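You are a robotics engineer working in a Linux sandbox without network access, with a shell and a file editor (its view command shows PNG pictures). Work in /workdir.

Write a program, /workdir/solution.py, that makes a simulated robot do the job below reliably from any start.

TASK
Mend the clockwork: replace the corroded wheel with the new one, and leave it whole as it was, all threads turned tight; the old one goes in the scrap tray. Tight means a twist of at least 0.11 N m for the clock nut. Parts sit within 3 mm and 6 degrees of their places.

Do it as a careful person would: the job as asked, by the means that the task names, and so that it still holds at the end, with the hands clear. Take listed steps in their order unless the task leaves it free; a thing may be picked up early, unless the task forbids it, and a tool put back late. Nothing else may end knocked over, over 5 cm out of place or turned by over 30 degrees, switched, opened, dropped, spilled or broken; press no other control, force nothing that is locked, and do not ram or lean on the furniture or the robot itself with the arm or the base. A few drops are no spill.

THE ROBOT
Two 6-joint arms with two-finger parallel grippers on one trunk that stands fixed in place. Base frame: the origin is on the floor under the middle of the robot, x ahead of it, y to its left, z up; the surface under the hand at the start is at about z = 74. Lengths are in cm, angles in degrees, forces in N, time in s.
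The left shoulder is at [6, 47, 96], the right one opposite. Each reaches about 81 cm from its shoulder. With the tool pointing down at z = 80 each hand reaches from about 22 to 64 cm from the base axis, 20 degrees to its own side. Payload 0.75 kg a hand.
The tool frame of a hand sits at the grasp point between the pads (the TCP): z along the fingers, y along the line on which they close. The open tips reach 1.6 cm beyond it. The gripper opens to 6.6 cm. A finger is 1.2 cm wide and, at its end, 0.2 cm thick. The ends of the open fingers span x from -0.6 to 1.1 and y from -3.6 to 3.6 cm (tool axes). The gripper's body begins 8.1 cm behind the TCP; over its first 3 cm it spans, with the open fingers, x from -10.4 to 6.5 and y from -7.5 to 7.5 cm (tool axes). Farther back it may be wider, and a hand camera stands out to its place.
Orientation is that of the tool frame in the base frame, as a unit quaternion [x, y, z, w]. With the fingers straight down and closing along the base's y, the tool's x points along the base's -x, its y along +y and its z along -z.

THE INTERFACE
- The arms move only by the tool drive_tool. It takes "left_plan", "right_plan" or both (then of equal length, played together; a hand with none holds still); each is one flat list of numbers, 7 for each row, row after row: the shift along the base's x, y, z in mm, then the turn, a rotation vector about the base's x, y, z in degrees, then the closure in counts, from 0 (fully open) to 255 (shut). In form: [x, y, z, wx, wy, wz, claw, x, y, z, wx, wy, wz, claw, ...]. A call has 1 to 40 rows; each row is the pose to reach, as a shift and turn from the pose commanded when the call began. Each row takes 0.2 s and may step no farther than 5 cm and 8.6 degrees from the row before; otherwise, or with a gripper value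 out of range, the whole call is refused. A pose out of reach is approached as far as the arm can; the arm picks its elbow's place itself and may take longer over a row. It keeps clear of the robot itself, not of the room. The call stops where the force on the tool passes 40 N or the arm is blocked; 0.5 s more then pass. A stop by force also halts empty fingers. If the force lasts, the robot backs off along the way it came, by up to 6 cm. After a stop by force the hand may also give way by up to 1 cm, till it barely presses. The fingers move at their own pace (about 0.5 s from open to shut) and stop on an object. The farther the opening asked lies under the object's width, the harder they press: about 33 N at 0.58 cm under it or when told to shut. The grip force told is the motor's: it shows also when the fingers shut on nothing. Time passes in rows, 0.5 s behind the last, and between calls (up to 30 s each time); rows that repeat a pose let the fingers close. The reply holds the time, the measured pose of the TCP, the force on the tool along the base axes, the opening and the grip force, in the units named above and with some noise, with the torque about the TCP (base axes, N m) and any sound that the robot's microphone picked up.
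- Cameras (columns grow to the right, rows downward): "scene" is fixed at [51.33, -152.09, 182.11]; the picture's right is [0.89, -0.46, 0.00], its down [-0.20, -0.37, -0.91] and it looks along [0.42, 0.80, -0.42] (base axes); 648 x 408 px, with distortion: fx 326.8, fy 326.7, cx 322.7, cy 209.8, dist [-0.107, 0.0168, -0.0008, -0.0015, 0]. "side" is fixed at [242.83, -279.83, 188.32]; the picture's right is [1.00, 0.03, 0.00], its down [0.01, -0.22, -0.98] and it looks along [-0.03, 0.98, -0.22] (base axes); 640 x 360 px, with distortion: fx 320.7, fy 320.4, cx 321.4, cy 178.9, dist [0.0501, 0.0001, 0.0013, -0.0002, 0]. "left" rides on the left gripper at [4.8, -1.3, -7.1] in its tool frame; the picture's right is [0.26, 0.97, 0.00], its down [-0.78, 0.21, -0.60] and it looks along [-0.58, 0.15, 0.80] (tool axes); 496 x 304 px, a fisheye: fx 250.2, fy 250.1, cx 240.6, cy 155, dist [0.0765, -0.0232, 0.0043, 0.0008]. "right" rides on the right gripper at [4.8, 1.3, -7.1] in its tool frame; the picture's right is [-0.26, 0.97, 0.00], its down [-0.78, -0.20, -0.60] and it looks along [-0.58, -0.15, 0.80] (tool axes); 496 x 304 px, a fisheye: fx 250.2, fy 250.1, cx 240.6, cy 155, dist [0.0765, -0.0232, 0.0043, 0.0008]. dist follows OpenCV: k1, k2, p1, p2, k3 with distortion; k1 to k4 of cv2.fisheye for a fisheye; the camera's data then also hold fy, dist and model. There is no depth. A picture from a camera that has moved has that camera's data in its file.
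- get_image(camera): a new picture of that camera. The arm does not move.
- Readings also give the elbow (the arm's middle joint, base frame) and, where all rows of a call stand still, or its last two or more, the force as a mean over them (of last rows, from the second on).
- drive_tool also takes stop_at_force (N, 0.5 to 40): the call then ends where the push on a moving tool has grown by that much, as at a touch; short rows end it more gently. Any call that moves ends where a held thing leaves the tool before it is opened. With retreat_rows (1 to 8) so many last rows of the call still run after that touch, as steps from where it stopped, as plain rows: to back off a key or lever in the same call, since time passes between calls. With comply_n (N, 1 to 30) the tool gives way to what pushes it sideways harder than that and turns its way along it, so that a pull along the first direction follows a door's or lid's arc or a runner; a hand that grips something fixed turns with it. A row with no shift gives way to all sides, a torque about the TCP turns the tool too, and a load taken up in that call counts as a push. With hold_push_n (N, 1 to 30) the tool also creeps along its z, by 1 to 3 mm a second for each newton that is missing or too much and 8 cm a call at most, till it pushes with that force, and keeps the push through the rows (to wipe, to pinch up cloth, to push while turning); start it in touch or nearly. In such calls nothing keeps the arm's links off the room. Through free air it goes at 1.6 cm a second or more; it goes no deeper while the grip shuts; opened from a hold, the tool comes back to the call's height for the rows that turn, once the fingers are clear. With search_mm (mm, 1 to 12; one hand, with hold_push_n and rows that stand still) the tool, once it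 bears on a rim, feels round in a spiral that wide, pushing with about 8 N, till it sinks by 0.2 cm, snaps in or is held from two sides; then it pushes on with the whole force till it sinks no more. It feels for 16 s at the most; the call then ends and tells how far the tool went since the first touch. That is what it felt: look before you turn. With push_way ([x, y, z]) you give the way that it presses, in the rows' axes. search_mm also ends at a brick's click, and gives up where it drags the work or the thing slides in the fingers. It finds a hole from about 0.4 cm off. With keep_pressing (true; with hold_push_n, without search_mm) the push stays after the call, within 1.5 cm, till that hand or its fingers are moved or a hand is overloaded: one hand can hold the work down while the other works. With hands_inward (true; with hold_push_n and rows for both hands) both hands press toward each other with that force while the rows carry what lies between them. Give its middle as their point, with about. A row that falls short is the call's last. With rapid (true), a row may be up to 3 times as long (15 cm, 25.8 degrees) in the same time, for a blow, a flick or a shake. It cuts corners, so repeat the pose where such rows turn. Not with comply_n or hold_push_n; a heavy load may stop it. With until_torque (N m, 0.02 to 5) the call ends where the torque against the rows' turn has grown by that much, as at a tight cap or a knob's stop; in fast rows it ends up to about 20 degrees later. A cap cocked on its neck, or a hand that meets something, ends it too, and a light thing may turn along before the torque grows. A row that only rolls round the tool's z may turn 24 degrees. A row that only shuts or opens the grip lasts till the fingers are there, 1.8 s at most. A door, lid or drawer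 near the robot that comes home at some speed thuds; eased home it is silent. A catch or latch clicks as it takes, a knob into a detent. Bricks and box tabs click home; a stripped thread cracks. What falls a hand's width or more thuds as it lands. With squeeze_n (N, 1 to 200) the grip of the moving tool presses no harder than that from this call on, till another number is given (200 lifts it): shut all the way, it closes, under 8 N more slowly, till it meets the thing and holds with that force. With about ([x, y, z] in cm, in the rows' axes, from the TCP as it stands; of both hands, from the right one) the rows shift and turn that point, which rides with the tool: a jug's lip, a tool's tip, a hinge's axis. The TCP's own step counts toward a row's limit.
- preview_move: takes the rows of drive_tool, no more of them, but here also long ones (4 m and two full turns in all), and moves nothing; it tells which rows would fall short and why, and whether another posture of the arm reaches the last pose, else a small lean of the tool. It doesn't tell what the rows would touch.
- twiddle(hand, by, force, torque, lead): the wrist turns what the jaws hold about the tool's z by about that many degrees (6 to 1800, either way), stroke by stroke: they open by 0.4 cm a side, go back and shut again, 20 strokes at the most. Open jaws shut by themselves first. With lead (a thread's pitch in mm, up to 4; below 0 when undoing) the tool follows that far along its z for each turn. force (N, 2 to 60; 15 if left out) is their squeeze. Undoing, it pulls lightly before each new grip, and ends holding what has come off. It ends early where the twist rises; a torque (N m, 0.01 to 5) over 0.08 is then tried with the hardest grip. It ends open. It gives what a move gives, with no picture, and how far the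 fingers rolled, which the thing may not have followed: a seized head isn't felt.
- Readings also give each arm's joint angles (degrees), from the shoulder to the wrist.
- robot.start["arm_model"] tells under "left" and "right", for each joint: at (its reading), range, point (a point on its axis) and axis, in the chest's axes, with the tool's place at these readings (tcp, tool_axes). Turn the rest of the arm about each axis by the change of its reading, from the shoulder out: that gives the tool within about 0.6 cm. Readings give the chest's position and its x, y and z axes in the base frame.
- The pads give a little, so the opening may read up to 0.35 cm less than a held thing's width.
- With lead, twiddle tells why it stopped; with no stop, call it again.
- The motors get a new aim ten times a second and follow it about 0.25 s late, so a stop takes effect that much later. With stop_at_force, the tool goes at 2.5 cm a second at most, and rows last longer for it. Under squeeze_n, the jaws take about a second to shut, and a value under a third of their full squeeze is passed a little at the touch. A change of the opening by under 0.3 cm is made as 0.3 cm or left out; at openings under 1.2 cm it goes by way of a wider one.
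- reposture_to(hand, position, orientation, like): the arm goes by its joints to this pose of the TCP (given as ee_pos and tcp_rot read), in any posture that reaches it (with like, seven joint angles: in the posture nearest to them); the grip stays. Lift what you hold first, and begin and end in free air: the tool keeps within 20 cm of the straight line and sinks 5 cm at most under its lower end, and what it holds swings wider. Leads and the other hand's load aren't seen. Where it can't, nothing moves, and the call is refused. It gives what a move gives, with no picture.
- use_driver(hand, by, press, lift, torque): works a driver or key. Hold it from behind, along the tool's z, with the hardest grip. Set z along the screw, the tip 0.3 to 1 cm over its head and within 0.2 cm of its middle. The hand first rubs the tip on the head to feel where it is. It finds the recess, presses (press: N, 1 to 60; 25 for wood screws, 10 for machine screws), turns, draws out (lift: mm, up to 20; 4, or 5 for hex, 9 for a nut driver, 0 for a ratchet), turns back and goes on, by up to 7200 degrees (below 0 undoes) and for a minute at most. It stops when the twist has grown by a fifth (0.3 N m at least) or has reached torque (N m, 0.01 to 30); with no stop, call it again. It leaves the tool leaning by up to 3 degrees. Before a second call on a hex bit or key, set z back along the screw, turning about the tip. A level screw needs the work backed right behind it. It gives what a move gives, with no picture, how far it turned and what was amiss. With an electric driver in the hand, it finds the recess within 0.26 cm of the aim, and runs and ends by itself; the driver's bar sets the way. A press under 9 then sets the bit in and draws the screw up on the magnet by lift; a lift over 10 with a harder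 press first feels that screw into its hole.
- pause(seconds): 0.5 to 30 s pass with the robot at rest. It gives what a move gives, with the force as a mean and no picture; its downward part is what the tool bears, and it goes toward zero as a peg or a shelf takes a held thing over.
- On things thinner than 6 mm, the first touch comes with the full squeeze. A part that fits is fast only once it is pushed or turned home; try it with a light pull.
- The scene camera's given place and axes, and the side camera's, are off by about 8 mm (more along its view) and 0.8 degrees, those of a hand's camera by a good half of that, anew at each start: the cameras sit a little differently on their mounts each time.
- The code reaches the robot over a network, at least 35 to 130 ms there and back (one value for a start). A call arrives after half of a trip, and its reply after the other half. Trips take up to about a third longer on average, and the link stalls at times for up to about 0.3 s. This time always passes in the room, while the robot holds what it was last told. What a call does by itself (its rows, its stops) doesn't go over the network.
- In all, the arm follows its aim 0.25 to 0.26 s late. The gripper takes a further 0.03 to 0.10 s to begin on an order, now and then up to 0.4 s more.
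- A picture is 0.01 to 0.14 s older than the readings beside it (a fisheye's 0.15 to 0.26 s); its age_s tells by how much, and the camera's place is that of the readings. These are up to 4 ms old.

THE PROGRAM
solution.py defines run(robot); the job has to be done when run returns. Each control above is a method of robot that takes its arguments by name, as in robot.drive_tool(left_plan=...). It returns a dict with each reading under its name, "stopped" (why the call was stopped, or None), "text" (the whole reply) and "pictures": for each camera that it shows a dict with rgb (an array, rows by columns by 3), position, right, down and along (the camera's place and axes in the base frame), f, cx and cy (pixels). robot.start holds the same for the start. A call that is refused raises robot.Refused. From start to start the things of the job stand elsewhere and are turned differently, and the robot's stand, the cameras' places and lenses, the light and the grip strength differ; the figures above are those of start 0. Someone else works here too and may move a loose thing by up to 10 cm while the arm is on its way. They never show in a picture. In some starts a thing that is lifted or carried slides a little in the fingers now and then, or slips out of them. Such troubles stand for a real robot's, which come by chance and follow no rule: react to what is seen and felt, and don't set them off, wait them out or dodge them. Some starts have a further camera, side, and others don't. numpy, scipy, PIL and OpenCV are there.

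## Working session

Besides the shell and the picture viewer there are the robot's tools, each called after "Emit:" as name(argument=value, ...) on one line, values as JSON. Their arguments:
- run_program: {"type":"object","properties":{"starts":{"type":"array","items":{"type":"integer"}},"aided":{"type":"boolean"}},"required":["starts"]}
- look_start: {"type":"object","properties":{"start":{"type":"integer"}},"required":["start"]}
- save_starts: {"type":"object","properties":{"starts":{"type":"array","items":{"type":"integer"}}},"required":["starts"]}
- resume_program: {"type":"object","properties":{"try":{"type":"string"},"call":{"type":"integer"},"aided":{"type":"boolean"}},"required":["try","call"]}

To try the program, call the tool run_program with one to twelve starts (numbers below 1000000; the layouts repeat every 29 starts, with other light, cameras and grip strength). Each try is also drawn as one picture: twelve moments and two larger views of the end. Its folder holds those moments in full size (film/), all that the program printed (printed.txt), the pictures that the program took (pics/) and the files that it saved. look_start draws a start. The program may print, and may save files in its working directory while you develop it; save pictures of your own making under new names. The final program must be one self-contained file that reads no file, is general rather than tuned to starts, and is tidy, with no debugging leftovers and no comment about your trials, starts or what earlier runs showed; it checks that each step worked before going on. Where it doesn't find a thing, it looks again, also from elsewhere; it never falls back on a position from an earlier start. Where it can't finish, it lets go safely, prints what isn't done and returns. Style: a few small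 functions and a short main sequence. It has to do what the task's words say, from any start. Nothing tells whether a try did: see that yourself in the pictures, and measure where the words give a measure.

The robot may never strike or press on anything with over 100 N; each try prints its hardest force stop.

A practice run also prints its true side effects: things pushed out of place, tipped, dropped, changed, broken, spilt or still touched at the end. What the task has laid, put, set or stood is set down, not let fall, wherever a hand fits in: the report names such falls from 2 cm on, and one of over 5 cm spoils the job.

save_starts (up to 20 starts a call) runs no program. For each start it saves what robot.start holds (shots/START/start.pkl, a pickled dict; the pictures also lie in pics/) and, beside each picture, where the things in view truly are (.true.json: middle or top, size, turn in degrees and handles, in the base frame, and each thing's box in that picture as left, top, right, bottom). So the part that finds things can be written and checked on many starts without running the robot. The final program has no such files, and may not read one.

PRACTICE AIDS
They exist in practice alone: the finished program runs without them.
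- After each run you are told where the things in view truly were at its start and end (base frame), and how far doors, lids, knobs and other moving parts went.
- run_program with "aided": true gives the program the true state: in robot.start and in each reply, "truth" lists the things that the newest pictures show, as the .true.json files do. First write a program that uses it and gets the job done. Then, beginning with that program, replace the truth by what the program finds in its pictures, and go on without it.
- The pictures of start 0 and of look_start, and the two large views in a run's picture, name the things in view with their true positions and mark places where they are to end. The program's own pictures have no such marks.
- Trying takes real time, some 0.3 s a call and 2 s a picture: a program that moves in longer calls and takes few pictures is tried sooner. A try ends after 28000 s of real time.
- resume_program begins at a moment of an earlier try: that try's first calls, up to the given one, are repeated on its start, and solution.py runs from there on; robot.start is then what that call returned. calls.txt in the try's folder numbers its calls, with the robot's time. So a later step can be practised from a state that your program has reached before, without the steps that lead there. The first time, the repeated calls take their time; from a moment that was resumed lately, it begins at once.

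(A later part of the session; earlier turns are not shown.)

```bash
cd /workdir && cat src/d_arm.py src/e_table.py
```

```text
# ---------------------------------------------------------------- moving

JOINTS = [0, 1, 3, 4, 5, 6]                             # the real joints among the seven readings
PLAY = np.array([0.31, 0.8, 0.38, 0.1, 0.1, 0.32])      # how far each joint trails its command, degrees
SPAN = 59.5                                             # usable distance from shoulder to wrist
WRIST = 20.0                                            # from the wrist to the TCP
ROLL = 165.0                                            # usable roll to either side
CUBE = np.mgrid[-1:1:15j, -1:1:15j, -1:1:15j].reshape(3, -1).T


def within_reach(far, high):
    """Whether the wrist gets so far from the shoulder and so high over it."""
    return np.hypot(far, high) - 0.25 * np.minimum(high, 0) <= SPAN


class Arm:
    """One arm, with its measured joint offsets and camera mount, and the play in its joints."""

    def __init__(self, robot, name):
        self.robot, self.name, self.reply = robot, name, robot.start
        self.side = 1 if name == 'left' else -1
        model, chest = robot.start['arm_model'][name], np.array(robot.start['chest position'])
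        self.rest, self.pivots, self.axes = (np.array(model[key], float)[JOINTS] for key in ('at', 'point', 'axis'))
        self.signs = np.array([-self.side, 1, 1, -self.side, 1, -self.side])    # to count both arms' joints alike
        self.rest, self.pivots, self.axes = self.rest * self.signs, self.pivots + chest, self.axes * self.signs[:, None]
        self.shoulder = self.pivots[1]
        self.tool = frame(Rotation.from_matrix(np.transpose(model['tool_axes'])).as_matrix(), model['tcp'] + chest)
        right, along = (0.256 * self.side, 0.9667, 0), (-0.577, 0.1525 * self.side, 0.8024)
        axes = Rotation.from_matrix(np.transpose([right, np.cross(along, right), along]))
        self.mount = frame(axes.as_matrix(), (4.75, -1.3 * self.side, -7.1))
        self.offsets, self.slack = np.zeros(6), np.zeros(6)
        self.aim, self.claw = DOWN, 0           # the commanded orientation and closure
        self.load, self.held = None, None       # the part in the fingers, and its pose in the tool's frame
        self.snapped = False                    # whether a snap was heard since the last grip

    def read(self, key):
        return self.reply[f'{self.name}_{key}']

    def angles(self):
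        return np.array(self.read('joint angles'), float)[JOINTS] * self.signs

    def reading(self):
        return frame(Rotation.from_quat(self.read('tcp_rot')).as_matrix(), self.read('ee_pos'))

    def kinematics(self, angles, point=(0, 0, 0)):
        """The tool's pose at these angles, and how a point of the tool moves for a degree of each joint."""
        pose, pivots, axes = np.eye(4), [], []
        for pivot, axis, angle in zip(self.pivots, self.axes, angles - self.rest):
            pivots.append(apply(pose, pivot))
            axes.append(pose[:3, :3] @ axis)
            pose = pose @ shift(*pivot) @ turn(*axis * angle) @ shift(*-pivot)
        pose = pose @ self.tool
        return pose, np.hstack([np.radians(np.cross(axes, apply(pose, point) - pivots)), axes]).T

    def solve(self, goal, angles):
        weights = np.array([1, 1, 1, 0.2, 0.2, 0.2])
        for _ in range(30):
            pose, slopes = self.kinematics(angles)
            system = np.vstack([slopes * weights[:, None], 0.003 * np.eye(6)])
            step = np.linalg.lstsq(system, np.r_[twist(pose, goal) * weights, np.zeros(6)], rcond=None)[0]
            angles = angles + step / max(1, abs(step).max() / 15)
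            if abs(step).max() < 0.005:
                break
        return angles

    def corrected(self, angles, reading, offsets):
        return self.kinematics(angles + offsets)[0] @ inv(self.kinematics(angles)[0]) @ reading

    def pose(self):
        return self.corrected(self.angles(), self.reading(), self.offsets)

    def command(self, angles):
        """The commanded pose under which the arm, sagging, comes to these angles."""
        return self.kinematics(angles - (0, 0.5 + 1.3 * np.sin(np.radians(angles[1] + 11)), 0.25, 0, 0, 0))[0]

    def outward(self, position):
        """The direction from the shoulder to a place."""
        return bearing(np.subtract(position[:2], self.shoulder[:2]))

    def lean(self, positions):
        """How far an upright tool has to lean to reach these places."""
        far = norm(positions[..., :2] - self.shoulder[:2], axis=-1)[..., None]
        high = positions[..., 2:] - self.shoulder[2]
        leans = np.radians(np.arange(0, 45, 0.25))
        return 0.25 * (~within_reach(far - WRIST * np.sin(leans), high + WRIST * np.cos(leans))).sum(-1)

    def grasp(self, part, pitch=0.0):
        """The tool's pose in a part's frame."""
        tips = shift(z=part.tips) @ turn(y=-pitch) @ shift(x=PADS, z=TIPS) @ DOWN
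        if part is DIAL:    # by its ring, next to six o'clock
            return turn(z=7.5 * self.side) @ shift(x=-6.42) @ turn(z=-90 * self.side) @ tips
        return tips

    def reaches(self, goal):
        wrist = apply(goal, (0, 0, -WRIST)) - self.shoulder
        return within_reach(norm(wrist[:2]), wrist[2])

    def pitch(self, part, pose):
        """How far the tool has to lean forward to lift a part from this pose."""
        return next((k for k in range(45) if self.reaches(shift(z=2) @ pose @ self.grasp(part, k))), 45)

    def reachable(self, goal, point=(0, 0, 0)):
        """The goal, leaning about a point of the tool as far as the arm's length asks."""
        pivot = apply(goal, point)
        axis = polar(0.25, self.outward(pivot) - 90)
        for _ in range(160):
            if self.reaches(goal):
                break
            goal = shift(*pivot) @ turn(*axis) @ shift(*-pivot) @ goal
        return goal

    def drive(self, rows, **options):
        """Play rows of shift (cm) and turn; tells whether they ran to their end."""
        before = self.angles()
        plan = [float(value) for row in rows for value in (*10 * np.array(row[:3]), *row[3:], self.claw)]
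        self.reply = self.robot.drive_tool(**{f'{self.name}_plan': plan}, **options)
        self.aim = turn(*rows[-1][3:]) @ self.aim
        self.snapped |= 'heard: snap' in self.reply['text']
        if self.reply['stopped']:
            self.aim = self.reading()
        elif 'out of reach' in self.reply['text']:
            self.aim = self.command(self.angles())
        went = self.angles() - before
        self.slack = np.where(abs(went) > 0.25, np.sign(went) * PLAY, self.slack)
        if self.load and self.read('gripper_width') < self.load.width - 0.6:
            part, self.load = self.load, None
            raise Lost(part, self.pose() @ self.held)
        return not self.reply['stopped']

    def course(self, goal):
        """The joints' readings, and how far they have to turn to bring the tool to a pose."""
        start = self.solve(self.reading(), self.angles())
        true = start + self.offsets
        seed = true + np.eye(6)[5] * -wrap(heading(goal) - heading(self.pose()))
        end = self.solve(self.kinematics(true)[0] @ inv(self.pose()) @ self.reachable(goal), seed) - self.offsets
        end[5] = np.clip(wrap(end[5]), -ROLL, ROLL)
        return start, np.where(abs(end - start) > (0.05, 0.1, 0.1, 0.2, 0.1, 0.15), end - start, 0)

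    def move(self, goal):
        """Go straight to a pose, leading each joint by its play."""
        start, way = self.course(goal)
        lead = np.where(way != 0, np.sign(way) * PLAY, self.slack)
        first, last = self.kinematics(start)[0], self.kinematics(start + way)[0]
        turned = max(norm(self.kinematics(start + part * way)[1][3:] @ way) for part in (0, 0.5, 1))
        count = int(max(norm(twist(first, last)[:3]) / 3.5, turned / 7)) + 1
        path = [self.command(start + self.slack)]
        for part in np.linspace(0, 1, count + 1):
            bow = (first + part * (last - first) - self.kinematics(start + part * way)[0])[:3, 3]
            path.append(shift(*bow) @ self.command(start + lead + part * way))
        path.append(path[-1])
        for begin in range(0, count + 2, 24):
            if not self.drive([twist(path[begin], pose) for pose in path[begin + 1:begin + 25]]):
                return False
        went = self.solve(self.reading(), self.angles()) - start
        self.slack = np.where(abs(went) > 0.08, np.sign(went) * PLAY, np.clip(lead + way - went, -PLAY, PLAY))
        self.aim = turn(*0.4 * twist(self.aim, self.command(start + went + self.slack))[3:]) @ self.aim
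        return True

    def nudge(self, error, point, rolling):
        """One small step: the shift that, through the joints' play, best takes out the error at a point."""
        before, error = self.angles(), np.r_[np.clip(error[:3], -1.2, 1.2), np.clip(error[3:], -5, 5)]
        joints = inv(self.kinematics(before + self.slack)[1])[:, :3]
        slopes = self.kinematics(before + self.offsets, point)[1]
        weights, best = np.array([1, 1, 0.4, 0.02, 0.02, 0.01]), error[:3]
        for spread in (1, 0.25, 0.06):
            shifts = best + spread * CUBE
            leads = self.slack + shifts @ joints.T
            ways = leads - np.clip(leads, -PLAY, PLAY)
            if rolling:
                ways[:, 5] = ways[:, 0] - error[5]
            costs = (((ways @ slopes.T - error) * weights) ** 2).sum(1) + 0.002 * ((shifts - error[:3]) ** 2).sum(1)
            best, lead, way = (values[costs.argmin()] for values in (shifts, leads, ways))
        roll = way[5] + np.sign(way[5]) * PLAY[5] - lead[5] if rolling and abs(way[5]) > 0.08 else 0
        lead[5] += roll
        self.drive([np.r_[best, roll * self.aim[:3, 2]]])
        went = self.angles() - before
        self.slack = np.where(abs(went) > 0.05, np.sign(went) * PLAY, np.clip(lead, -PLAY, PLAY))

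    def error(self, goal, point=(0, 0, 0)):
        return twist(self.pose() @ shift(*point), goal @ shift(*point))

    def servo(self, goal, near=0.1, level=0.25, point=(0, 0, 0), turned=None):
        """Close in on a pose till a point of the tool is near it and level with it, and turned like it."""
        goal = self.reachable(goal, point)
        for attempt in range(12):
            error = self.error(goal, point)
            error[2] *= abs(error[2]) > level
            askew = norm(error[3:]) > (1.8 if attempt < 5 else 4)
            if norm(error[:2]) < near and not error[2] and abs(error[5]) < (turned or 9) and not askew:
                return
            if askew and attempt < 8 or norm(error[:3]) > 1.5:
                self.move(goal)
            else:
                self.nudge(error, point, bool(turned))

    def slide(self, goal, point=(0, 0, 0), force=7.0, guided=0.0):
        """Go straight up or down to a goal, unless held back with this force; gives the way that is left.

        The tool steers for the goal, but over the last `guided` cm it lets the work guide it.
        """
        goal = self.reachable(goal, point)
        way = self.error(goal, point)[2]
        sense = np.sign(way)
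        for count in range(int(abs(way) / 0.1) + 8):
            error = self.error(goal, point)
            if sense * error[2] < 0.06 or count and -sense * self.read('ft_force')[2] > force:
                break
            step, free = np.array([0, 0, sense * min(0.25, abs(error[2])), 0, 0, 0]), abs(error[2]) > guided
            if free or not count:
                self.nudge(step + free * error * (1, 1, 0, 0, 0, 1), point, True)
            else:
                read, true = (self.kinematics(self.angles() + offsets)[1] for offsets in (0, self.offsets))
                self.drive([read @ np.linalg.solve(true, step)])
        return sense * self.error(goal, point)[2]

    def feel(self):
        """Feel round on a rim till the load sinks in."""
        self.drive([np.zeros(6)] * 2, hold_push_n=2, search_mm=4, push_way=[0, 0, -1])

    def roll(self, angle, rise=0.0, centre=0.0, **options):
        """Turn clockwise, as seen from above, about a point on the tool's x."""
        count, lever = int(abs(angle) / (8 if centre else 20)) + 1, centre * self.aim[:3, 0]
        rows = [np.r_[0, 0, rise, angle * self.aim[:3, 2]] * min(1, k / count) for k in range(1, count + 2)]
        self.drive([row + np.r_[lever - apply(turn(*row[3:]), lever), 0, 0, 0] for row in rows], **options)

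    def grip(self, width, rows=3):
        self.claw = round(np.interp(width, (0, 1, 1.9, 3.5, 5, 6.6), (255, 220, 180, 120, 60, 0)))
        self.drive([np.zeros(6)] * rows)
        return self.read('gripper_width')

    def picture(self):
        return self.robot.get_image(camera=self.name)['pictures'][self.name]

    def look(self):
        view = View(self.picture(), self.pose(), self.mount)
        for sign in (1, -1):
            view.hide(apply(view.tool, finger_hull(self.read('gripper_width'), sign)))
        if self.load:
            self.see_load(view)
        return view

    def reach(self, goal):
        self.slide(goal)
        self.servo(goal, near=0.25, level=1)

    def grab(self, part, pose, turned=0):
        """Shut the fingers on a part at this pose, with the grip turned by so much; tells whether they hold it."""
        held = inv(self.pose()) @ pose @ turn(z=turned)
        if abs(self.grip(0) - part.width) > 0.4:
            return False
        held = shift(y=-(held @ self.grasp(part))[1, 3]) @ held
        self.load, self.held, self.snapped = part, held if part.marks is None else held @ turn(z=-turned), False
        return True

    def ease(self):
        self.nudge(np.array([0, 0, 0.1, 0, 0, 0]), (0, 0, 0), False)

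    def let_go(self):
        """Ease the push, open the fingers a little and lift them clear."""
        part, self.load = self.load, None
        self.ease()
        self.grip(max(self.read('gripper_width'), part.width if part else 0) + 1.5)
        self.move(shift(z=3) @ self.pose())

    def see_load(self, view):
        """Measure how the part sits in the fingers, then leave it out of the view."""
        part, pose = self.load, view.tool @ self.held
        pads = view.tool @ shift(x=PADS, z=1)
        if part is DIAL:
            pose, share = settle([view], part, pose, pads, (0.5, 0.2, 0.4, 5, 3, 4), np.arange(-12, 12, 0.5),
                                 (16, 12, 8, 5, 3, 2))
        else:
            pose, _ = search([view], part.outline, pose, 0.72, 0.08,
                             allowed=lambda places: abs(apply(inv(view.tool), places)[:, 1]) < 0.12)
            pose, share = settle([view], part, pose, pads, (0.4, 0.06, 0.2, 1, 3, 3), np.arange(-30, 30, 0.5))
        if share > 0.5:
            self.held = inv(view.tool) @ pose
        radii, heights = (4.85, 8.1) if part is DIAL else (0, part.radius), (0, min(part.height, 1.5))
        for angle in range(0, 360, 15):
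            sector = [polar(radius, angle + step, z) for radius in radii for step in (0, 15) for z in heights]
            view.hide(apply(view.tool @ self.held, sector))

    def measure_mount(self, least):
        """Find how the camera sits from the fingers at three openings, if so much of their edges shows."""
        sights = []
        for width in (1.5, 3.5, 6.6):
            edges = finger_edges(self.grip(width, 4), self.side)
            sights.append((View(self.picture(), DOWN, self.mount), edges))
        guesses = [search([sights[-1][0]], edges, shift(z=z) @ DOWN, 1.2, 0.1)[0] for z in np.arange(-1, 1.1, 0.4)]
        fits = [fit(sights, guess, DOWN @ self.mount, (1, 1, 1, 1.5, 1.5, 1.5), (10, 7, 5, 3, 2, 2))
                for guess in guesses]
        tool, share = max(fits, key=lambda result: result[1])
        if share > least:
            self.mount = inv(tool) @ DOWN @ self.mount
        return share > least
# ---------------------------------------------------------------- the table
# Places on the table are complex numbers here, x + iy.

CELLS = np.arange(10, 85)[:, None] + 1j * np.arange(-75, 76)
TURNS = np.exp(1j * np.radians(np.arange(0, 360, 15)))
BODY = np.array([x + 1j * y for x in (-6.5, -2, 2, 6, 10.4) for y in (-7.5, 0, 7.5)])   # the gripper from above


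def spot_of(pose):
    return pose[0, 3] + 1j * pose[1, 3]


def points_at(spots, z=TABLE):
    return np.stack(np.broadcast_arrays(np.real(spots), np.imag(spots), z), -1)


def cells_in(pose, x, y):
    return (abs(apply(inv(pose), points_at(CELLS))[..., :2]) < (x, y)).all(-1)


def wood_cells(view, clock):
    """The cells that show the colour of the table round the clock."""
    pixels = view.pixels(points_at(CELLS))
    red, green, blue = np.moveaxis(cv2.GaussianBlur(view.colours(pixels), (0, 0), 0.6), -1, 0)
    warmth, shown = (red - blue) / (red + blue + 20), view.shows(pixels)
    away = CELLS - spot_of(clock)
    sample = shown & (abs(abs(away) - 23) < 7) & (abs(away.real) < 13)
    if sample.sum() < 30:
        return np.zeros_like(shown)
    return shown & (warmth > np.median(warmth[sample]) - 0.065) & (green < 1.5 * np.median(green[sample]))


def distance_to(cells, spots):
    """How far places are from a set of cells (below zero inside it)."""
    field = distance_transform_edt(~cells) - distance_transform_edt(cells)
    spots = spots - CELLS[0, 0]
    return map_coordinates(field, [spots.real, spots.imag], order=1, mode='nearest') - 0.5


class Table:
    """Where the table is bare, and where the loose things lie or are to be put."""

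    def __init__(self):
        self.clock, self.places = np.eye(4), {}
        self.wood = np.zeros(CELLS.shape, bool)

    def standing(self):
        """The cells behind the clock that are neither bare nor the tray: things stand there."""
        tray = cells_in(self.places[TRAY], 8, 7) if TRAY in self.places else False
        return binary_opening(~(self.wood | tray) & (CELLS.real > self.clock[0, 3] + 12), np.ones((3, 5)))

    def apart(self, spots, but):
        """How far places are from the clock and from the loose things other than those named."""
        gaps = [distance_to(cells_in(self.clock, 11.5, 11.5), spots)]
        for part, pose in self.places.items():
            if part not in but:
                gaps += [abs(spots - complex(*apply(pose, (x, 0, 0))[:2])) - part.radius
                         for x in np.linspace(0, part.blade, 3)]
        return np.min(gaps, 0)

    def awkwardness(self, arm, part, spots, low=True):
        """For each place and turn of a part, how badly a hand gets at it; a low one has the clock in its way."""
        grasp = arm.grasp(part) @ DOWN
        tcp, ahead = spots[:, None] + TURNS * spot_of(grasp), TURNS * np.exp(1j * np.radians(heading(grasp)))
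        tall = self.standing() | (abs(CELLS - spot_of(self.clock)) < low * (9 if part.tips < 0.5 else 2)) | (CELLS.real < 16)
        room = distance_to(tall, tcp[..., None] + ahead[:, None] * BODY).min(-1)
        outward = tcp - complex(*arm.shoulder[:2])
        roll = np.degrees(abs(np.angle(ahead / outward)))
        lean = arm.lean(points_at(tcp, TABLE + 3)) + arm.lean(points_at(spots, TABLE + 4))[:, None]
        cramped = np.maximum(0, 1.5 - room) + np.maximum(0, 25 - tcp.real) + np.maximum(0, 27 - abs(outward))
        return 10 * cramped + lean * (0.3 + lean / 20 + roll / 30) + roll / 60 + 100 * (roll > 140)

    def facing(self, arm, part, pose):
        """A round part's pose, turned the way in which a hand gets at it best."""
        best = self.awkwardness(arm, part, np.array([spot_of(pose)]))[0].argmin()
        return shift(*pose[:3, 3]) @ turn(z=np.degrees(np.angle(TURNS[best])))

    def free_place(self, part, arms, turned=0):
        """The best bare place for a part within the reach of these arms, also for a grip that is turned by so much."""
        spots = CELLS[self.wood & (CELLS.real < self.clock[0, 3] + 14)]
        body = spots[:, None, None] + TURNS[:, None] * np.linspace(0, part.blade, 3)
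        gap = np.minimum(self.apart(body, [part]), distance_to(self.standing(), body)) - part.radius
        gap = np.minimum(gap, distance_to(~self.wood, body) - min(part.radius, 4.5)).min(-1)
        spots, gap = spots[gap.max(1) > 0.5], gap[gap.max(1) > 0.5]
        if not len(spots):
            raise Trouble(f'there is no room for the {part.name}')
        cost = 6 * np.maximum(0, 2.8 - gap) + 0.1 * abs(spots - spot_of(self.clock))[:, None]
        cost += 0.3 * np.maximum(0, spots.real - self.clock[0, 3] - 3)[:, None]
        for arm in arms:
            awkward = self.awkwardness(arm, part, spots)
            cost += awkward.min(1, keepdims=True) if part.marks is None else np.maximum(awkward, np.roll(awkward, -turned // 15, 1))
        where, way = np.unravel_index(cost.argmin(), cost.shape)
        return flat(points_at(spots[where]), np.degrees(np.angle(TURNS[way])))
```

```bash
cd /workdir && cat src/f_bench.py
```

```text
# ---------------------------------------------------------------- finding things

# Places of the tool for measuring an arm against the clock: ahead, to the left and up from it, and turned by.
FAR_VIEWS = ((-10, 0, 26, 0), (-17, 0, 19, 0), (-12, 10, 22, -35), (-12, -10, 22, 35))
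NEAR_VIEWS = ((-3, 0, 20, -70), (-3, 0, 20, 70), (-3, 0, 20, 0))
MIDDLE = shift(z=9)
LOOKOUTS = ((45, 33), (28, 14), (28, 35))   # where each hand looks over its half of the table


def unshaded(outline, eye, radius, z):
    """The part of an outline that a level disc about the z axis does not hide from the eye."""
    points = outline[:, :3]
    crossing = points + (eye - points) * (z - points[:, 2:]) / (eye[2] - points[:, 2:])
    return outline[norm(crossing[:, :2], axis=1) > radius]


def levelled(clock):
    return flat(apply(clock @ MIDDLE, (0, 0, 0)), heading(clock))


def raised(pose, height=CARRY):
    return shift(z=max(0, height - pose[2, 3])) @ pose


class Bench:
    """The two arms and all that they have seen of the table."""

    def __init__(self, robot):
        self.arms = [Arm(robot, 'left'), Arm(robot, 'right')]
        self.clock, self.fitted = np.eye(4), {*FRONT, OLD_WHEEL}    # where the clock is, and the parts on it
        self.sightings, self.table, self.busy = [], Table(), None
        self.worker, self.helper = self.arms

    def headroom(self, points, margin, but):
        """How far points are over whatever stands within a margin of them, one part left out."""
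        bodies = [(self.clock, POSTS)] + [(self.clock @ shift(*part.seat), part.solid) for part in self.fitted - {but}]
        bodies += [(pose, part.solid) for part, pose in self.table.places.items() if part not in {but, *self.fitted}]
        side = abs(apply(inv(self.clock), points)[:, :2]).max(1) - margin
        tops = TABLE + np.select([side < 9.6, side < 11.5], [6.5, 2.5])
        for pose, solid in bodies:
            for *top, radius in solid:
                x, y, z = apply(pose, top)
                tops = np.maximum(tops, z * (norm(points[:, :2] - (x, y), axis=1) < radius + margin))
        return points[:, 2] - tops

    def lowest(self, arm, pose):
        """The least height at which the tool and its load clear the clock and whatever lies on the table."""
        load = [polar(radius, angle) + (x, y, 0) for x, y, _, radius in arm.load.solid for angle in range(0, 360, 30)]
        points = apply(pose, np.vstack([apply(arm.held, load), points_at(-BODY, -8.1)]))
        return pose[2, 3] - min(self.headroom(points, 2.2, arm.load).min() - 1.2, points[:, 2].min() - TABLE - 4.2)

    def low_way(self, arm, goal):
        """The corners of a way on which a load is carried no higher than need be."""
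        (start, way), here = arm.course(goal), arm.pose()
        parts = np.linspace(0, 1, 40)
        poses = [frame(arm.kinematics(start + arm.offsets + part * way)[0][:3, :3], (here + part * (goal - here))[:3, 3])
                 for part in parts]
        heights = np.array([self.lowest(arm, pose) for pose in poses])
        heights = np.minimum(np.maximum.accumulate(heights), np.maximum.accumulate(heights[::-1])[::-1])
        corners = cv2.approxPolyDP(np.float32(list(enumerate(heights))), 0.5, False)[:, 0]
        return [shift(z=height - poses[int(k)][2, 3]) @ poses[int(k)] for k, height in corners]

    def travel(self, arm, goal):
        """Go to a pose, over all that is in the way if it is far, with the other arm drawn back."""
        if self.busy not in (arm, None):
            self.rest(self.busy)
        self.busy, here, corners = arm, arm.pose(), []
        way = twist(here, goal)
        if norm(way[:2]) > 3 or norm(way[3:]) > 25:
            corners = self.low_way(arm, goal) if arm.load else [raised(here), raised(goal)]
        for pose in *corners, goal:
            if pose is goal or norm(arm.error(pose) / (1, 1, 1, 5, 5, 5)) > 0.6:
                if not (arm.move(pose) or arm.move(pose)):
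                    raise Trouble(f'the {arm.name} arm was stopped on its way')

    def overlook(self, arm, x, y):
        self.travel(arm, flat((x, y * arm.side)) @ shift(z=28) @ DOWN)
        if arm.claw and not arm.load:
            arm.grip(6.6)

    def rest(self, arm):
        self.overlook(arm, 28, 35)
        self.busy = None

    def clock_outline(self, view):
        if DIAL not in self.fitted:
            return PLATE
        eye = apply(inv(self.clock), view.eye[:3, 3])
        plate = unshaded(unshaded(PLATE, eye, 8.3, 9.7), eye, 8.3, 8.8)
        return np.vstack([plate, moved(np.vstack([DIAL.outline, DIAL.marks]), shift(*DIAL.seat))])

    def find_clock(self, arm):
        """Look for the clock from above: by its dial, or by its plate while the dial is off."""
        face, marks = moved(DIAL.outline, shift(*DIAL.seat)), moved(DIAL.marks, shift(*DIAL.seat))
        for place in ((36, 4), (36, -12), (28, -4), (44, 16), (44, -24)):
            self.overlook(arm, *place)
            view = arm.look()
            around = flat(view.tool[:3, 3] + (8, 0, 0), heading(self.clock))
            if DIAL in self.fitted:
                clock, _ = search([view], face[::4], around, 22, 0.5)
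                clock, _ = fit([(view, face)], clock, clock @ MIDDLE, (2, 2, 2, 3, 3, 0.01), (10, 8, 5, 3, 2))
                clock, score = search([view], np.vstack([PLATE[:120:3], marks]), clock, 0, 0.2, range(360))
            else:
                clock, score = search([view], PLATE[::3], around, 22, 0.5, range(-42, 43, 3))
            if score > 0.5:
                self.clock = self.table.clock = levelled(clock)
                return
        raise Trouble('the clock was not found')

    def calibrate(self, arm, viewpoints):
        """Look at the clock from several places; fit its place and all joint offsets to what is seen."""
        for ahead, left, up, yaw in viewpoints:
            middle = self.clock[:3, 3]
            short = max(0, norm((middle - arm.shoulder)[:2]) - 58)
            lean = np.degrees(np.arctan2(short, up))
            place = flat(middle, arm.outward(middle)) @ shift(ahead - short, left, up)
            self.travel(arm, place @ turn(y=-lean) @ turn(z=yaw) @ DOWN)
            view = arm.look()
            outline = self.clock_outline(view)
            clock, _ = search([view], outline[::5], self.clock, 6, 0.4, (-6, -3, 0, 3, 6))
            clock, share = fit([(view, outline)], clock, clock @ MIDDLE, (2, 2, 2, 4, 4, 4), (10, 8, 5, 3, 2, 2))
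            if share > 0.5:
                self.sightings.append((arm, arm.angles(), arm.reading(), inv(view.tool) @ clock @ MIDDLE))
                self.adjust()
        if sum(sighting[0] is arm for sighting in self.sightings) < 2:
            raise Trouble(f'the {arm.name} hand does not see the clock')

    def adjust(self):
        def misses(guess):
            middle, offsets = flat(guess, guess[2]) @ MIDDLE, dict(zip(self.arms, guess[3:].reshape(2, 6)))
            errors = [twist(middle, arm.corrected(angles, reading, offsets[arm]) @ seen)
                      for arm, angles, reading, seen in self.sightings]
            return np.r_[np.ravel(np.divide(errors, (0.07, 0.07, 0.07, 0.25, 0.25, 0.2))), guess[3:] / 2]

        guess = np.r_[self.clock[:2, 3], heading(self.clock), self.arms[0].offsets, self.arms[1].offsets]
        guess = least_squares(misses, guess, loss='soft_l1').x
        self.clock = flat(guess, guess[2])
        self.arms[0].offsets, self.arms[1].offsets = guess[3:].reshape(2, 6)

    def measure_camera(self, arm):
        for least, y, yaw in (0.7, 20, 0), (0.68, 30, 70), (0.65, 30, -70), (0.6, 20, 140), (0.5, 20, 0):
            self.travel(arm, flat((33, y * arm.side), -yaw * arm.side) @ shift(z=28) @ DOWN)
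            if arm.measure_mount(least):
                return
        raise Trouble(f'the {arm.name} camera does not show its fingers')

    def measure_arms(self):
        """Calibrate both arms on the clock and give the work to the one that reaches it better."""
        for arm in self.arms:
            self.rest(arm)
        for arm in self.arms:
            self.measure_camera(arm)
            if not self.sightings:
                self.find_clock(arm)
            self.calibrate(arm, FAR_VIEWS)
        self.worker, self.helper = sorted(self.arms, key=lambda arm: norm(self.clock[:3, 3] - arm.shoulder))
        self.calibrate(self.worker, NEAR_VIEWS)
        self.table.clock = self.clock

    def see_clock(self, arm):
        """Measure the load and the clock from where the hand is; gives the view, if the clock is where it was."""
        view, before = arm.look(), levelled(self.clock)
        clock, share = fit([(view, self.clock_outline(view))], before, before @ MIDDLE, (0.5, 0.5, 0.1, 0.15, 0.15, 2))
        if share > 0.5:
            self.clock = clock
            return view

    def vacant(self, part):
        """A test for places: whether a part can lie there, or something else stands there already."""
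        def test(points):
            on_post = part.radius > 2 and norm((points - apply(self.clock, part.seat))[:, :2], axis=1) < 1
            return (self.headroom(points, min(0.6 * part.radius, 1.5), part) > -0.7) | on_post

        return test if part.radius < 4 else None

    def sight(self, view, part, around, span, step):
        """Search a view for a loose thing; gives how well it matches, and its pose."""
        yaws = range(0, 180, 15) if part is TRAY else (0,)
        pose, score = search([view], part.outline, around, span, step, yaws, self.vacant(part))
        if score < 0.7:
            return 0, around
        pose, share = settle([view], part, pose, pose, (1, 1, 0.1, 0.2, 0.2, 10), np.arange(0, 360, 0.75))
        return (score, pose) if share > 0.5 else (0, around)

    def hunt(self, part, around, span):
        """Look from three sides for a part near a place, at any height, level or tilted; tells whether it is there."""
        arm, views, wide = self.nearest(around), [], part.radius > 2
        for yaw in 90, 0, -90:
            self.travel(arm, flat(around, arm.outward(around) + yaw) @ shift(x=-span / 2, z=CARRY - TABLE) @ DOWN)
            arm.grip(6.6)
            views.append(arm.look())
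        outline, step = part.outline[::len(part.outline) // 60 + 1], np.clip(part.radius / 4, 0.25, 0.9)
        leans = [np.eye(4)] + [turn(*polar(28, way)) for way in range(0, 360, 45) if wide]
        guesses = [search(views, outline, flat(around) @ shift(z=z) @ lean, span, step, allowed=self.vacant(part))
                   for z in (0, 1.5, 3, 5, 6.6, 7.8, 9.7, 11.5) for lean in leans]
        best = 0.33
        for guess, _ in sorted(guesses, key=lambda found: -found[1])[:8]:
            pose, share = settle(views, part, guess, guess, (1, 1, 1, 10, 10, 10), range(360), (12, 8, 6) * wide + (4, 3, 2, 2))
            score = share * search(views, part.outline, pose, 0, 0.15, allowed=self.vacant(part))[1]
            if score > best:
                level = pose[2, 3] < TABLE + 0.9 and tilt(pose) * part.radius < 15
                best, self.table.places[part] = score, flat(pose[:3, 3], heading(pose)) if level else pose
        return best > 0.33

    def survey(self, parts):
        """Look over the whole table for where it is bare and where these things lie."""
        scores = dict.fromkeys(parts, 0.78)
        for arm in self.worker, self.helper:
            for place in LOOKOUTS:
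                self.overlook(arm, *place)
                view = arm.look()
                self.table.wood |= wood_cells(view, self.clock)
                for part in parts:
                    step = np.clip(part.radius / 6, 0.25, 1)
                    score, pose = self.sight(view, part, flat(view.tool[:3, 3] + (14, 0, 0)), 26, step)
                    if score > scores[part]:
                        scores[part], self.table.places[part] = score, pose
        for part in parts:
            if scores[part] == 0.78:
                raise Trouble(f'the {part.name} was not found')

    def nearest(self, position):
        return min(self.arms, key=lambda arm: norm(position - arm.shoulder))

    def look_for(self, part):
        """Look for a part round where it was last, then round the clock, then over the whole table."""
        last, clock = self.table.places[part][:3, 3], self.clock[:3, 3]
        for around in last, clock, clock - (14, 0, 0), clock + (0, 18, 0), clock - (0, 18, 0):
            if self.hunt(part, around, 14) and self.hunt(part, self.table.places[part][:3, 3], 3):
                return
        self.survey([part])

    def see_tray(self):
        tray = self.table.places[TRAY]
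        arm = self.nearest(tray[:3, 3])
        self.travel(arm, flat(tray[:2, 3], arm.outward(tray[:2, 3])) @ shift(x=-8, z=24) @ DOWN)
        arm.grip(6.6)
        score, self.table.places[TRAY] = self.sight(arm.look(), TRAY, tray, 12, 0.75)
        if not score:
            self.survey([TRAY])

    def plan(self):
        """Find the tray and the new wheel, and choose a place for each part that comes off."""
        self.survey([TRAY, NEW_WHEEL])
        for part in DIAL, OLD_WHEEL, MINUTE_HAND, HOUR_HAND, NUT:
            self.table.places[part] = self.table.free_place(part, self.arms if part is OLD_WHEEL else [self.worker])
```

```bash
cd /workdir && cat src/g_work.py src/z_main.py
```

```text
# ---------------------------------------------------------------- the work

THREAD = 2250.0     # how far the nut turns from its first thread to tight

Hold = namedtuple('Hold', 'cost tool turned usual')


def lies_flat(pose):
    return pose[2, 3] < TABLE + 0.9 and tilt(pose) < 3


class Mender(Bench):
    """Takes parts off the clock and puts them on."""

    loose = 0.0     # how far the nut is from tight, in degrees

    def seat(self, arm, part):
        """A part's pose on the clock; a round one is turned the way in which the hand gets at it."""
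        seat = self.clock @ shift(*part.seat)
        if part.marks is not None:
            return seat
        ahead = arm.outward(seat[:3, 3]) - heading(seat)
        if any(part.seat[:2]):      # beside the arbor: face it, or face away from it
            ahead = min(bearing(part.seat), bearing(part.seat) - 180, key=lambda way: abs(wrap(way - ahead)))
        return seat @ turn(z=ahead)

    def pitch(self, arm, part):
        """How far the tool leans against a round part, so that this is level on the clock."""
        return arm.pitch(part, self.seat(arm, part)) if part.marks is None else 0

    def hover(self, arm, part, height):
        """Hold the tool over a part's seat, its foot at this height, and look; gives the tool's pose at the seat."""
        for _ in range(3):
            grasp = arm.grasp(part, self.pitch(arm, part))
            self.travel(arm, shift(z=height - part.seat[2]) @ self.seat(arm, part) @ grasp)
            if self.see_clock(arm):
                return self.seat(arm, part) @ grasp
            self.find_clock(arm)
        raise Trouble('the clock does not show from close by')

    def handhold(self, arm, part, pitch):
        """The best way for an arm to take a loose part: with the grip for mounting it, if there is room for that."""
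        place, hull, holds = self.table.places[part], gripper_hull(part.width + 1.6), []
        costs = self.table.awkwardness(arm, part, np.array([spot_of(place)]), low=False)[0]
        for turned in range(0, 360, 15):
            pose = place @ turn(z=turned)
            for extra in 0, 15, -15, 30, -30:
                tool = pose @ arm.grasp(part, max(pitch, arm.pitch(part, pose)) + extra)
                usual = not extra and not (turned and part.marks is not None)
                hits = sum((self.headroom(apply(tool, hull), margin, part) < -0.4).sum() for margin in (0, 0.3, 0.6))
                cost = costs[round(heading(pose) / 15)] + 3 * hits ** 0.7 + 8 * (not usual) + 90 * (not arm.reaches(tool))
                holds.append(Hold(cost + tilt(tool @ DOWN) / 8 + abs(extra) / 12, tool, turned, usual))
        return min(holds, key=lambda hold: hold.cost)

    def locate(self, arm, part, pitch=0):
        """Hover over a loose part and measure where it lies; gives the way to take it."""
        for _ in range(4):
            place, hold = self.table.places[part], self.handhold(arm, part, pitch)
            self.travel(arm, hold.tool @ shift(z=-4))
            score, pose = self.sight(arm.look(), part, place, 3, np.clip(part.radius / 12, 0.12, 0.25))
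            self.table.places[part], tool = pose, pose @ inv(place) @ hold.tool
            if not score and lies_flat(place):
                self.look_for(part)
            elif norm(twist(hold.tool, tool)[:2]) < 1.5:
                return hold._replace(tool=tool)
        raise Trouble(f'the {part.name} does not show from close by')

    def pick(self, arm, part, pitch=0):
        """Take a loose part with the grip for mounting it; one that lies badly for that is laid anew first."""
        for _ in range(6):
            taker = min(self.arms, key=lambda other: self.handhold(other, part, pitch).cost + 60 * (other is not arm))
            hold, place = self.locate(taker, part, pitch), self.table.places[part]
            taker.grip(part.width + 1.6)
            taker.servo(hold.tool @ shift(z=-1), near=0.2)
            if part.height <= 1 and lies_flat(place):    # feel for the table, to hold a low part by its whole height
                taker.slide(shift(z=-1) @ hold.tool, force=4.5)
                taker.ease()
            else:
                taker.reach(hold.tool @ shift(z=0.4 * (part is DIAL)))
            if not taker.grab(part, place, hold.turned):
                taker.let_go()
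                self.look_for(part)
                continue
            taker.move(shift(z=4.5) @ hold.tool)
            if taker is arm and hold.usual and lies_flat(place):
                arm.look()
                return
            self.put(taker, self.table.free_place(part, {taker, arm}, hold.turned))
        raise Trouble(f'the {part.name} could not be taken')

    def put(self, arm, place):
        """Set the part in the fingers down; elsewhere on the table if something has come into its way."""
        part = arm.load
        for _ in range(4):
            place = place if part.marks is not None else self.table.facing(arm, part, place)
            goal = arm.reachable(place @ inv(arm.held), arm.held[:3, 3])
            self.travel(arm, shift(z=4.5) @ goal)
            arm.move(shift(z=1.8) @ goal)
            if arm.slide(shift(z=-0.7) @ goal, arm.held[:3, 3], 7 if part is DIAL else 4.5, guided=9) < 1.6:
                arm.let_go()
                self.table.places[part] = place
                return
            arm.move(shift(z=4.5) @ goal)
            self.table.wood &= abs(CELLS - spot_of(place)) > min(part.radius + part.blade, 4) + 2
            place = self.table.free_place(part, [arm])
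        raise Trouble(f'the {part.name} could not be set down')

    def stroke(self, angle, **options):
        """Grip the nut anew and turn it; tells whether its twist stopped that.

        A long stroke turns about the wrist's own axis, a short one holds the nut with the middle of the pads.
        """
        arm, centre = self.worker, PADS * (abs(angle) < 100)
        arm.load = None
        arm.grip(NUT.width + 1.4)
        arm.roll(-angle / 2 - arm.angles()[5])
        nut = self.clock @ shift(*NUT.seat) @ shift(z=np.interp(self.loose, (0, THREAD), (-0.5, 0)))
        nut = nut @ turn(z=heading(arm.pose() @ DOWN) - heading(nut))
        arm.servo(nut @ shift(x=centre - PADS) @ arm.grasp(NUT), 0.12, 0.2, (centre, 0, 1))
        if not arm.grab(NUT, nut):
            raise Lost(NUT, nut)
        start = arm.angles()[5]
        arm.roll(angle / 2 - start, -0.5 * angle / THREAD, centre, **options)
        self.loose -= arm.angles()[5] - start
        return 'torque' in (arm.reply['stopped'] or '')

    def unscrew(self):
        """Undo the nut till a light pull brings it off."""
        arm = self.worker
        top = self.hover(arm, NUT, 13)
        for _ in range(14):
            self.stroke(-90 if self.loose < 80 else -2 * ROLL)
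            here = arm.pose()
            if self.loose > THREAD - 100 or here[2, 3] > top[2, 3] + 0.5:
                if arm.slide(shift(z=2) @ here, force=9, guided=9) < 0.1:
                    return True
                arm.slide(here, guided=9)
        arm.let_go()
        return False

    def take_hold(self, arm, part):
        """Shut the fingers on a part at its seat; tells whether it is there."""
        goal = shift(z=-0.5 * (part is DIAL)) @ self.hover(arm, part, 13)
        arm.grip(part.width + 1.5)
        arm.servo(shift(z=1) @ goal, near=0.15)
        arm.reach(goal)
        return arm.grab(part, self.seat(arm, part))

    def lift_off(self, arm, part, force):
        """Take hold of a part on the clock and draw it off; tells whether it came."""
        if self.take_hold(arm, part):
            if part is DIAL:        # held at one side it sags, which would jam it on its pins
                arm.move(arm.pose() @ shift(z=1) @ turn(x=-4 * arm.side) @ shift(z=-1))
            start = arm.pose()
            if arm.slide(shift(z=part.entry + 0.8) @ start, force=force, guided=9) < 0.1:
                return True
            arm.slide(start, guided=9)
        arm.let_go()
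        return False

    def take_off(self, arm, part):
        forces = [11] * 8 if part is DIAL else (10, 20, 30)
        if not (self.unscrew() if part is NUT else any(self.lift_off(arm, part, force) for force in forces)):
            raise Trouble(f'the {part.name} does not come off')
        self.fitted.remove(part)

    def fetch(self, arm, part, pitch=0):
        if part in self.fitted:
            self.take_off(arm, part)
        elif arm.load is not part:
            self.pick(arm, part, pitch)

    def lay_aside(self, part):
        place = self.table.places[DIAL] if part is HOUR_WHEEL else self.table.free_place(part, [self.worker])
        self.fetch(self.worker, part)
        self.put(self.worker, place)
        self.locate(self.worker, part)

    def aim(self, arm, rise, near):
        """Hold the load over its seat by so much; gives the tool's pose at the seat and the load's foot."""
        part, foot = arm.load, arm.held[:3, 3]
        goal = self.seat(arm, part) @ inv(arm.held)
        if norm(arm.error(shift(z=rise) @ goal)[:3]) > 1.5:
            self.travel(arm, shift(z=rise) @ goal)
        arm.servo(shift(z=rise) @ goal, near, 0.25, foot, 0.3 if part is DIAL else 1.5)
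        return goal, foot

    def mount(self, arm):
        """Put the part in the fingers on its post."""
        part = arm.load
        self.aim(arm, 15 - part.seat[2], 0.3)
        for _ in range(6):
            if not self.see_clock(arm):
                self.find_clock(arm)
                self.aim(arm, 15 - part.seat[2], 0.3)
                continue
            self.aim(arm, part.entry + 0.8, 0.15)
            self.see_clock(arm)
            goal, foot = self.aim(arm, part.entry + 0.5, 0.07)
            for _ in range(2):
                if arm.slide(shift(z=-0.3) @ goal, foot, 7 if part is DIAL else 4.5, part.entry + 0.3) < 0.75 or part is DIAL:
                    break
                arm.feel()
            self.see_clock(arm)
            rim = np.multiply(PINS, (1, 1, 0)) * (part is DIAL)
            if apply(inv(self.seat(arm, part)) @ arm.pose() @ arm.held, rim)[:, 2].max() < 0.45:
                arm.let_go()
                self.fitted.add(part)
                self.table.places.pop(part, None)
                return
            arm.slide(shift(z=part.entry + 0.8) @ goal, foot, 11, 9)
        raise Trouble(f'the {part.name} does not go on')

    def porter(self, wheel, place):
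        """The arm that best reaches both a wheel's post and a place, and the pitch it needs for that."""
        pitches = {arm: max(arm.pitch(wheel, pose) for pose in (self.seat(arm, wheel), self.table.facing(arm, wheel, place)))
                   for arm in (self.worker, self.helper)}
        return min(pitches.items(), key=lambda item: item[1])

    def carry(self, wheel, place):
        """Pick up a wheel that is bound for a place, with the arm that best reaches both; gives that arm."""
        pitches = {arm: max(arm.pitch(wheel, self.table.facing(arm, wheel, pose)) for pose in (self.table.places[wheel], place))
                   for arm in (self.worker, self.helper)}
        arm, pitch = min(pitches.items(), key=lambda item: item[1])
        self.pick(arm, wheel, pitch)
        return arm

    def scrap(self):
        """Take the corroded wheel to the tray, from hand to hand by way of the table if need be."""
        places = self.table.places
        for count in range(5):
            self.see_tray()
            if OLD_WHEEL in self.fitted:
                arm, pitch = self.porter(OLD_WHEEL, places[TRAY])
                arm, place = (arm, None) if pitch <= 10 else (self.worker, self.table.free_place(OLD_WHEEL, self.arms))
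                self.take_off(arm, OLD_WHEEL)
            elif count and (abs((inv(places[TRAY]) @ places[OLD_WHEEL])[:2, 3]) < (3.4, 2.4)).all():
                return
            else:
                arm, place = self.carry(OLD_WHEEL, places[TRAY]), None
            self.put(arm, places[TRAY] @ shift(z=0.4) if place is None else place)
            self.locate(arm, OLD_WHEEL)
        raise Trouble('the corroded wheel is not in the tray')

    def fit_wheel(self):
        """Bring the new wheel to its post, from hand to hand by way of the table if need be."""
        for relays in range(3):
            arm, pitch = self.porter(NEW_WHEEL, self.table.places.get(NEW_WHEEL, self.clock))
            if pitch <= 10 or relays == 2 or NEW_WHEEL in self.fitted:
                break
            place = self.table.free_place(NEW_WHEEL, self.arms)
            self.put(self.carry(NEW_WHEEL, place), place)
        self.fetch(arm, NEW_WHEEL, pitch)
        self.mount(arm)

    def put_back(self, part):
        self.fetch(self.worker, part, self.pitch(self.worker, part))
        self.mount(self.worker)

    def press_home(self):
        """Press the hour hand onto its pipe with the fingertips, unless it has snapped on already."""
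        arm = self.worker
        for _ in range(3):
            if arm.snapped:
                return
            self.hover(arm, HOUR_HAND, 14)
            top = self.seat(arm, HOUR_HAND) @ shift(z=HOUR_HAND.height + TIPS) @ DOWN
            arm.grip(1.35)
            arm.servo(shift(z=0.8) @ top, near=0.06)
            left = [arm.slide(shift(z=-1) @ top, force=force, guided=1.4) for force in (10, 17, 24, 30) if not arm.snapped]
            arm.move(shift(z=4) @ top)
            if arm.snapped or abs(left[-1] - 1) < 0.25:
                return
        raise Trouble('the hour hand is not pressed home')

    def tighten(self):
        """Run the nut down and turn it tight; tells whether it went all the way down first."""
        for _ in range(12):
            if self.stroke(2 * ROLL, until_torque=0.07) or self.loose < 150:
                for torque in (0.13, 0.13, 0.12, 0.11) if self.loose < 800 else (0.13,):
                    if self.stroke(95, until_torque=torque):
                        return self.loose < 800
        return False

    def fit_nut(self):
        """Set the nut on and turn it tight; one that binds early or never takes is undone and set on again."""
        for _ in range(4):
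            if NUT not in self.fitted:
                self.loose = THREAD
                self.put_back(NUT)
            tight = self.tighten()
            self.worker.let_go()
            if tight:
                return
            self.loose = THREAD
            self.take_off(self.worker, NUT)
        raise Trouble('the nut does not turn tight')

    def hand_angle(self, part):
        """How far a clock hand points past twelve."""
        arm, marks = self.worker, part.marks[part.marks[:, 0] > 4.6 * (part is MINUTE_HAND)]
        arm.grip(6.6)
        for ahead, yaw in (0, 0), (3, -20), (3, 20), (0, 0):
            self.travel(arm, self.clock @ shift(ahead, 0, 17.5) @ turn(z=yaw) @ DOWN)
            view = self.see_clock(arm)
            if not view:
                self.find_clock(arm)
                continue
            pose, score = search([view], marks, self.seat(arm, part), 0, 0.13, np.arange(-30, 30, 0.5))
            pose, share = fit([(view, marks)], pose, pose, (0.01, 0.02, 0.02, 0.1, 0.5, 5), (3, 2, 2))
            if min(score, share) > 0.5:
                return wrap(heading(pose) - heading(self.clock))
        raise Trouble(f'the {part.name} does not show on the dial')

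    def straighten(self, part, radius, width):
        """Bring a loose clock hand to twelve by closing the fingers round its blade; tells whether it is there."""
        arm = self.worker
        for near in 2.5, 2.5, 3, 4, 5:
            angle = self.hand_angle(part)
            if abs(angle) < near:
                return True
            goal = self.seat(arm, part) @ shift(x=radius, z=TIPS - 0.4) @ DOWN
            arm.grip(width + 2 + radius * abs(angle) / 28)
            self.travel(arm, shift(z=4) @ goal)
            arm.move(shift(z=1) @ goal)
            arm.slide(goal)
            self.see_clock(arm)
            arm.servo(self.seat(arm, part) @ shift(x=radius, z=TIPS - 0.4) @ DOWN, near=0.07, level=0.2)
            arm.grip(width)
            arm.grip(3)
            arm.move(shift(z=4) @ goal)
        return False

    def fit_hour_hand(self):
        """Press the hour hand home at twelve; that fixes its turn, so one that is askew comes off again."""
        for near in 3.5, 3.5, 4, 5:
            self.put_back(HOUR_HAND)
            if not self.worker.snapped:
                self.straighten(HOUR_HAND, 4.2, 1.2)
            self.press_home()
            if abs(self.hand_angle(HOUR_HAND)) < near:
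                return
        raise Trouble('the hour hand does not point to twelve')

    def set_minute_hand(self):
        """Bring the minute hand, which the nut drags along, back to twelve."""
        if not self.straighten(MINUTE_HAND, 6.6, 0.7):
            raise Trouble('the minute hand does not point to twelve')

    def find_lost(self, arm, part, fell):
        """Find a part that has slipped out of the fingers: on its post, or where it fell."""
        arm.let_go()
        self.fitted.discard(part)
        self.table.places[part] = fell
        seated = part.radius < 2 and abs(spot_of(fell) - spot_of(self.clock)) < 3 and self.take_hold(arm, part)
        arm.let_go()
        if not seated:
            self.look_for(part)
            offset = twist(self.seat(arm, part), self.table.places[part])
            seated = norm(offset[:3]) < 0.6 and (part is not DIAL or norm(offset[3:]) < 4)
        if seated:
            self.fitted.add(part)

    def attempt(self, step, *arguments):
        """Do a step, and do it again if a part slips."""
        for _ in range(6):
            try:
                return step(*arguments)
            except Lost as lost:
                self.find_lost(self.busy, lost.part, lost.pose)
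        raise Trouble('the parts keep slipping')

    def withdraw(self):
        """Set down whatever is still in the fingers and draw both hands back."""
        for arm in self.arms:
            with suppress(Trouble, arm.robot.Refused):
                if arm.load:
                    self.put(arm, self.table.free_place(arm.load, [arm]))
            with suppress(Trouble, arm.robot.Refused):
                if arm is self.busy:
                    arm.let_go()
                    self.rest(arm)
def run(robot):
    mender = Mender(robot)
    steps = [('measure the arms', mender.measure_arms),
             ('look over the table', mender.plan),
             *((f'take off the {part.name}', mender.lay_aside, part) for part in FRONT),
             ('put the corroded wheel in the tray', mender.scrap),
             ('fit the new wheel', mender.fit_wheel),
             ('fit the hour wheel', mender.put_back, HOUR_WHEEL),
             ('fit the dial ring', mender.put_back, DIAL),
             ('fit the hour hand', mender.fit_hour_hand),
             ('fit the minute hand', mender.put_back, MINUTE_HAND),
             ('fit and tighten the nut', mender.fit_nut),
             ('set the minute hand to twelve', mender.set_minute_hand)]
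    try:
        while steps:
            mender.attempt(*steps[0][1:])
            steps.pop(0)
        print('The clock is mended.')
    except (Trouble, robot.Refused) as trouble:
        print(f'Stopped: {trouble}. Not done: {", ".join(step[0] for step in steps)}.')
    mender.withdraw()
```

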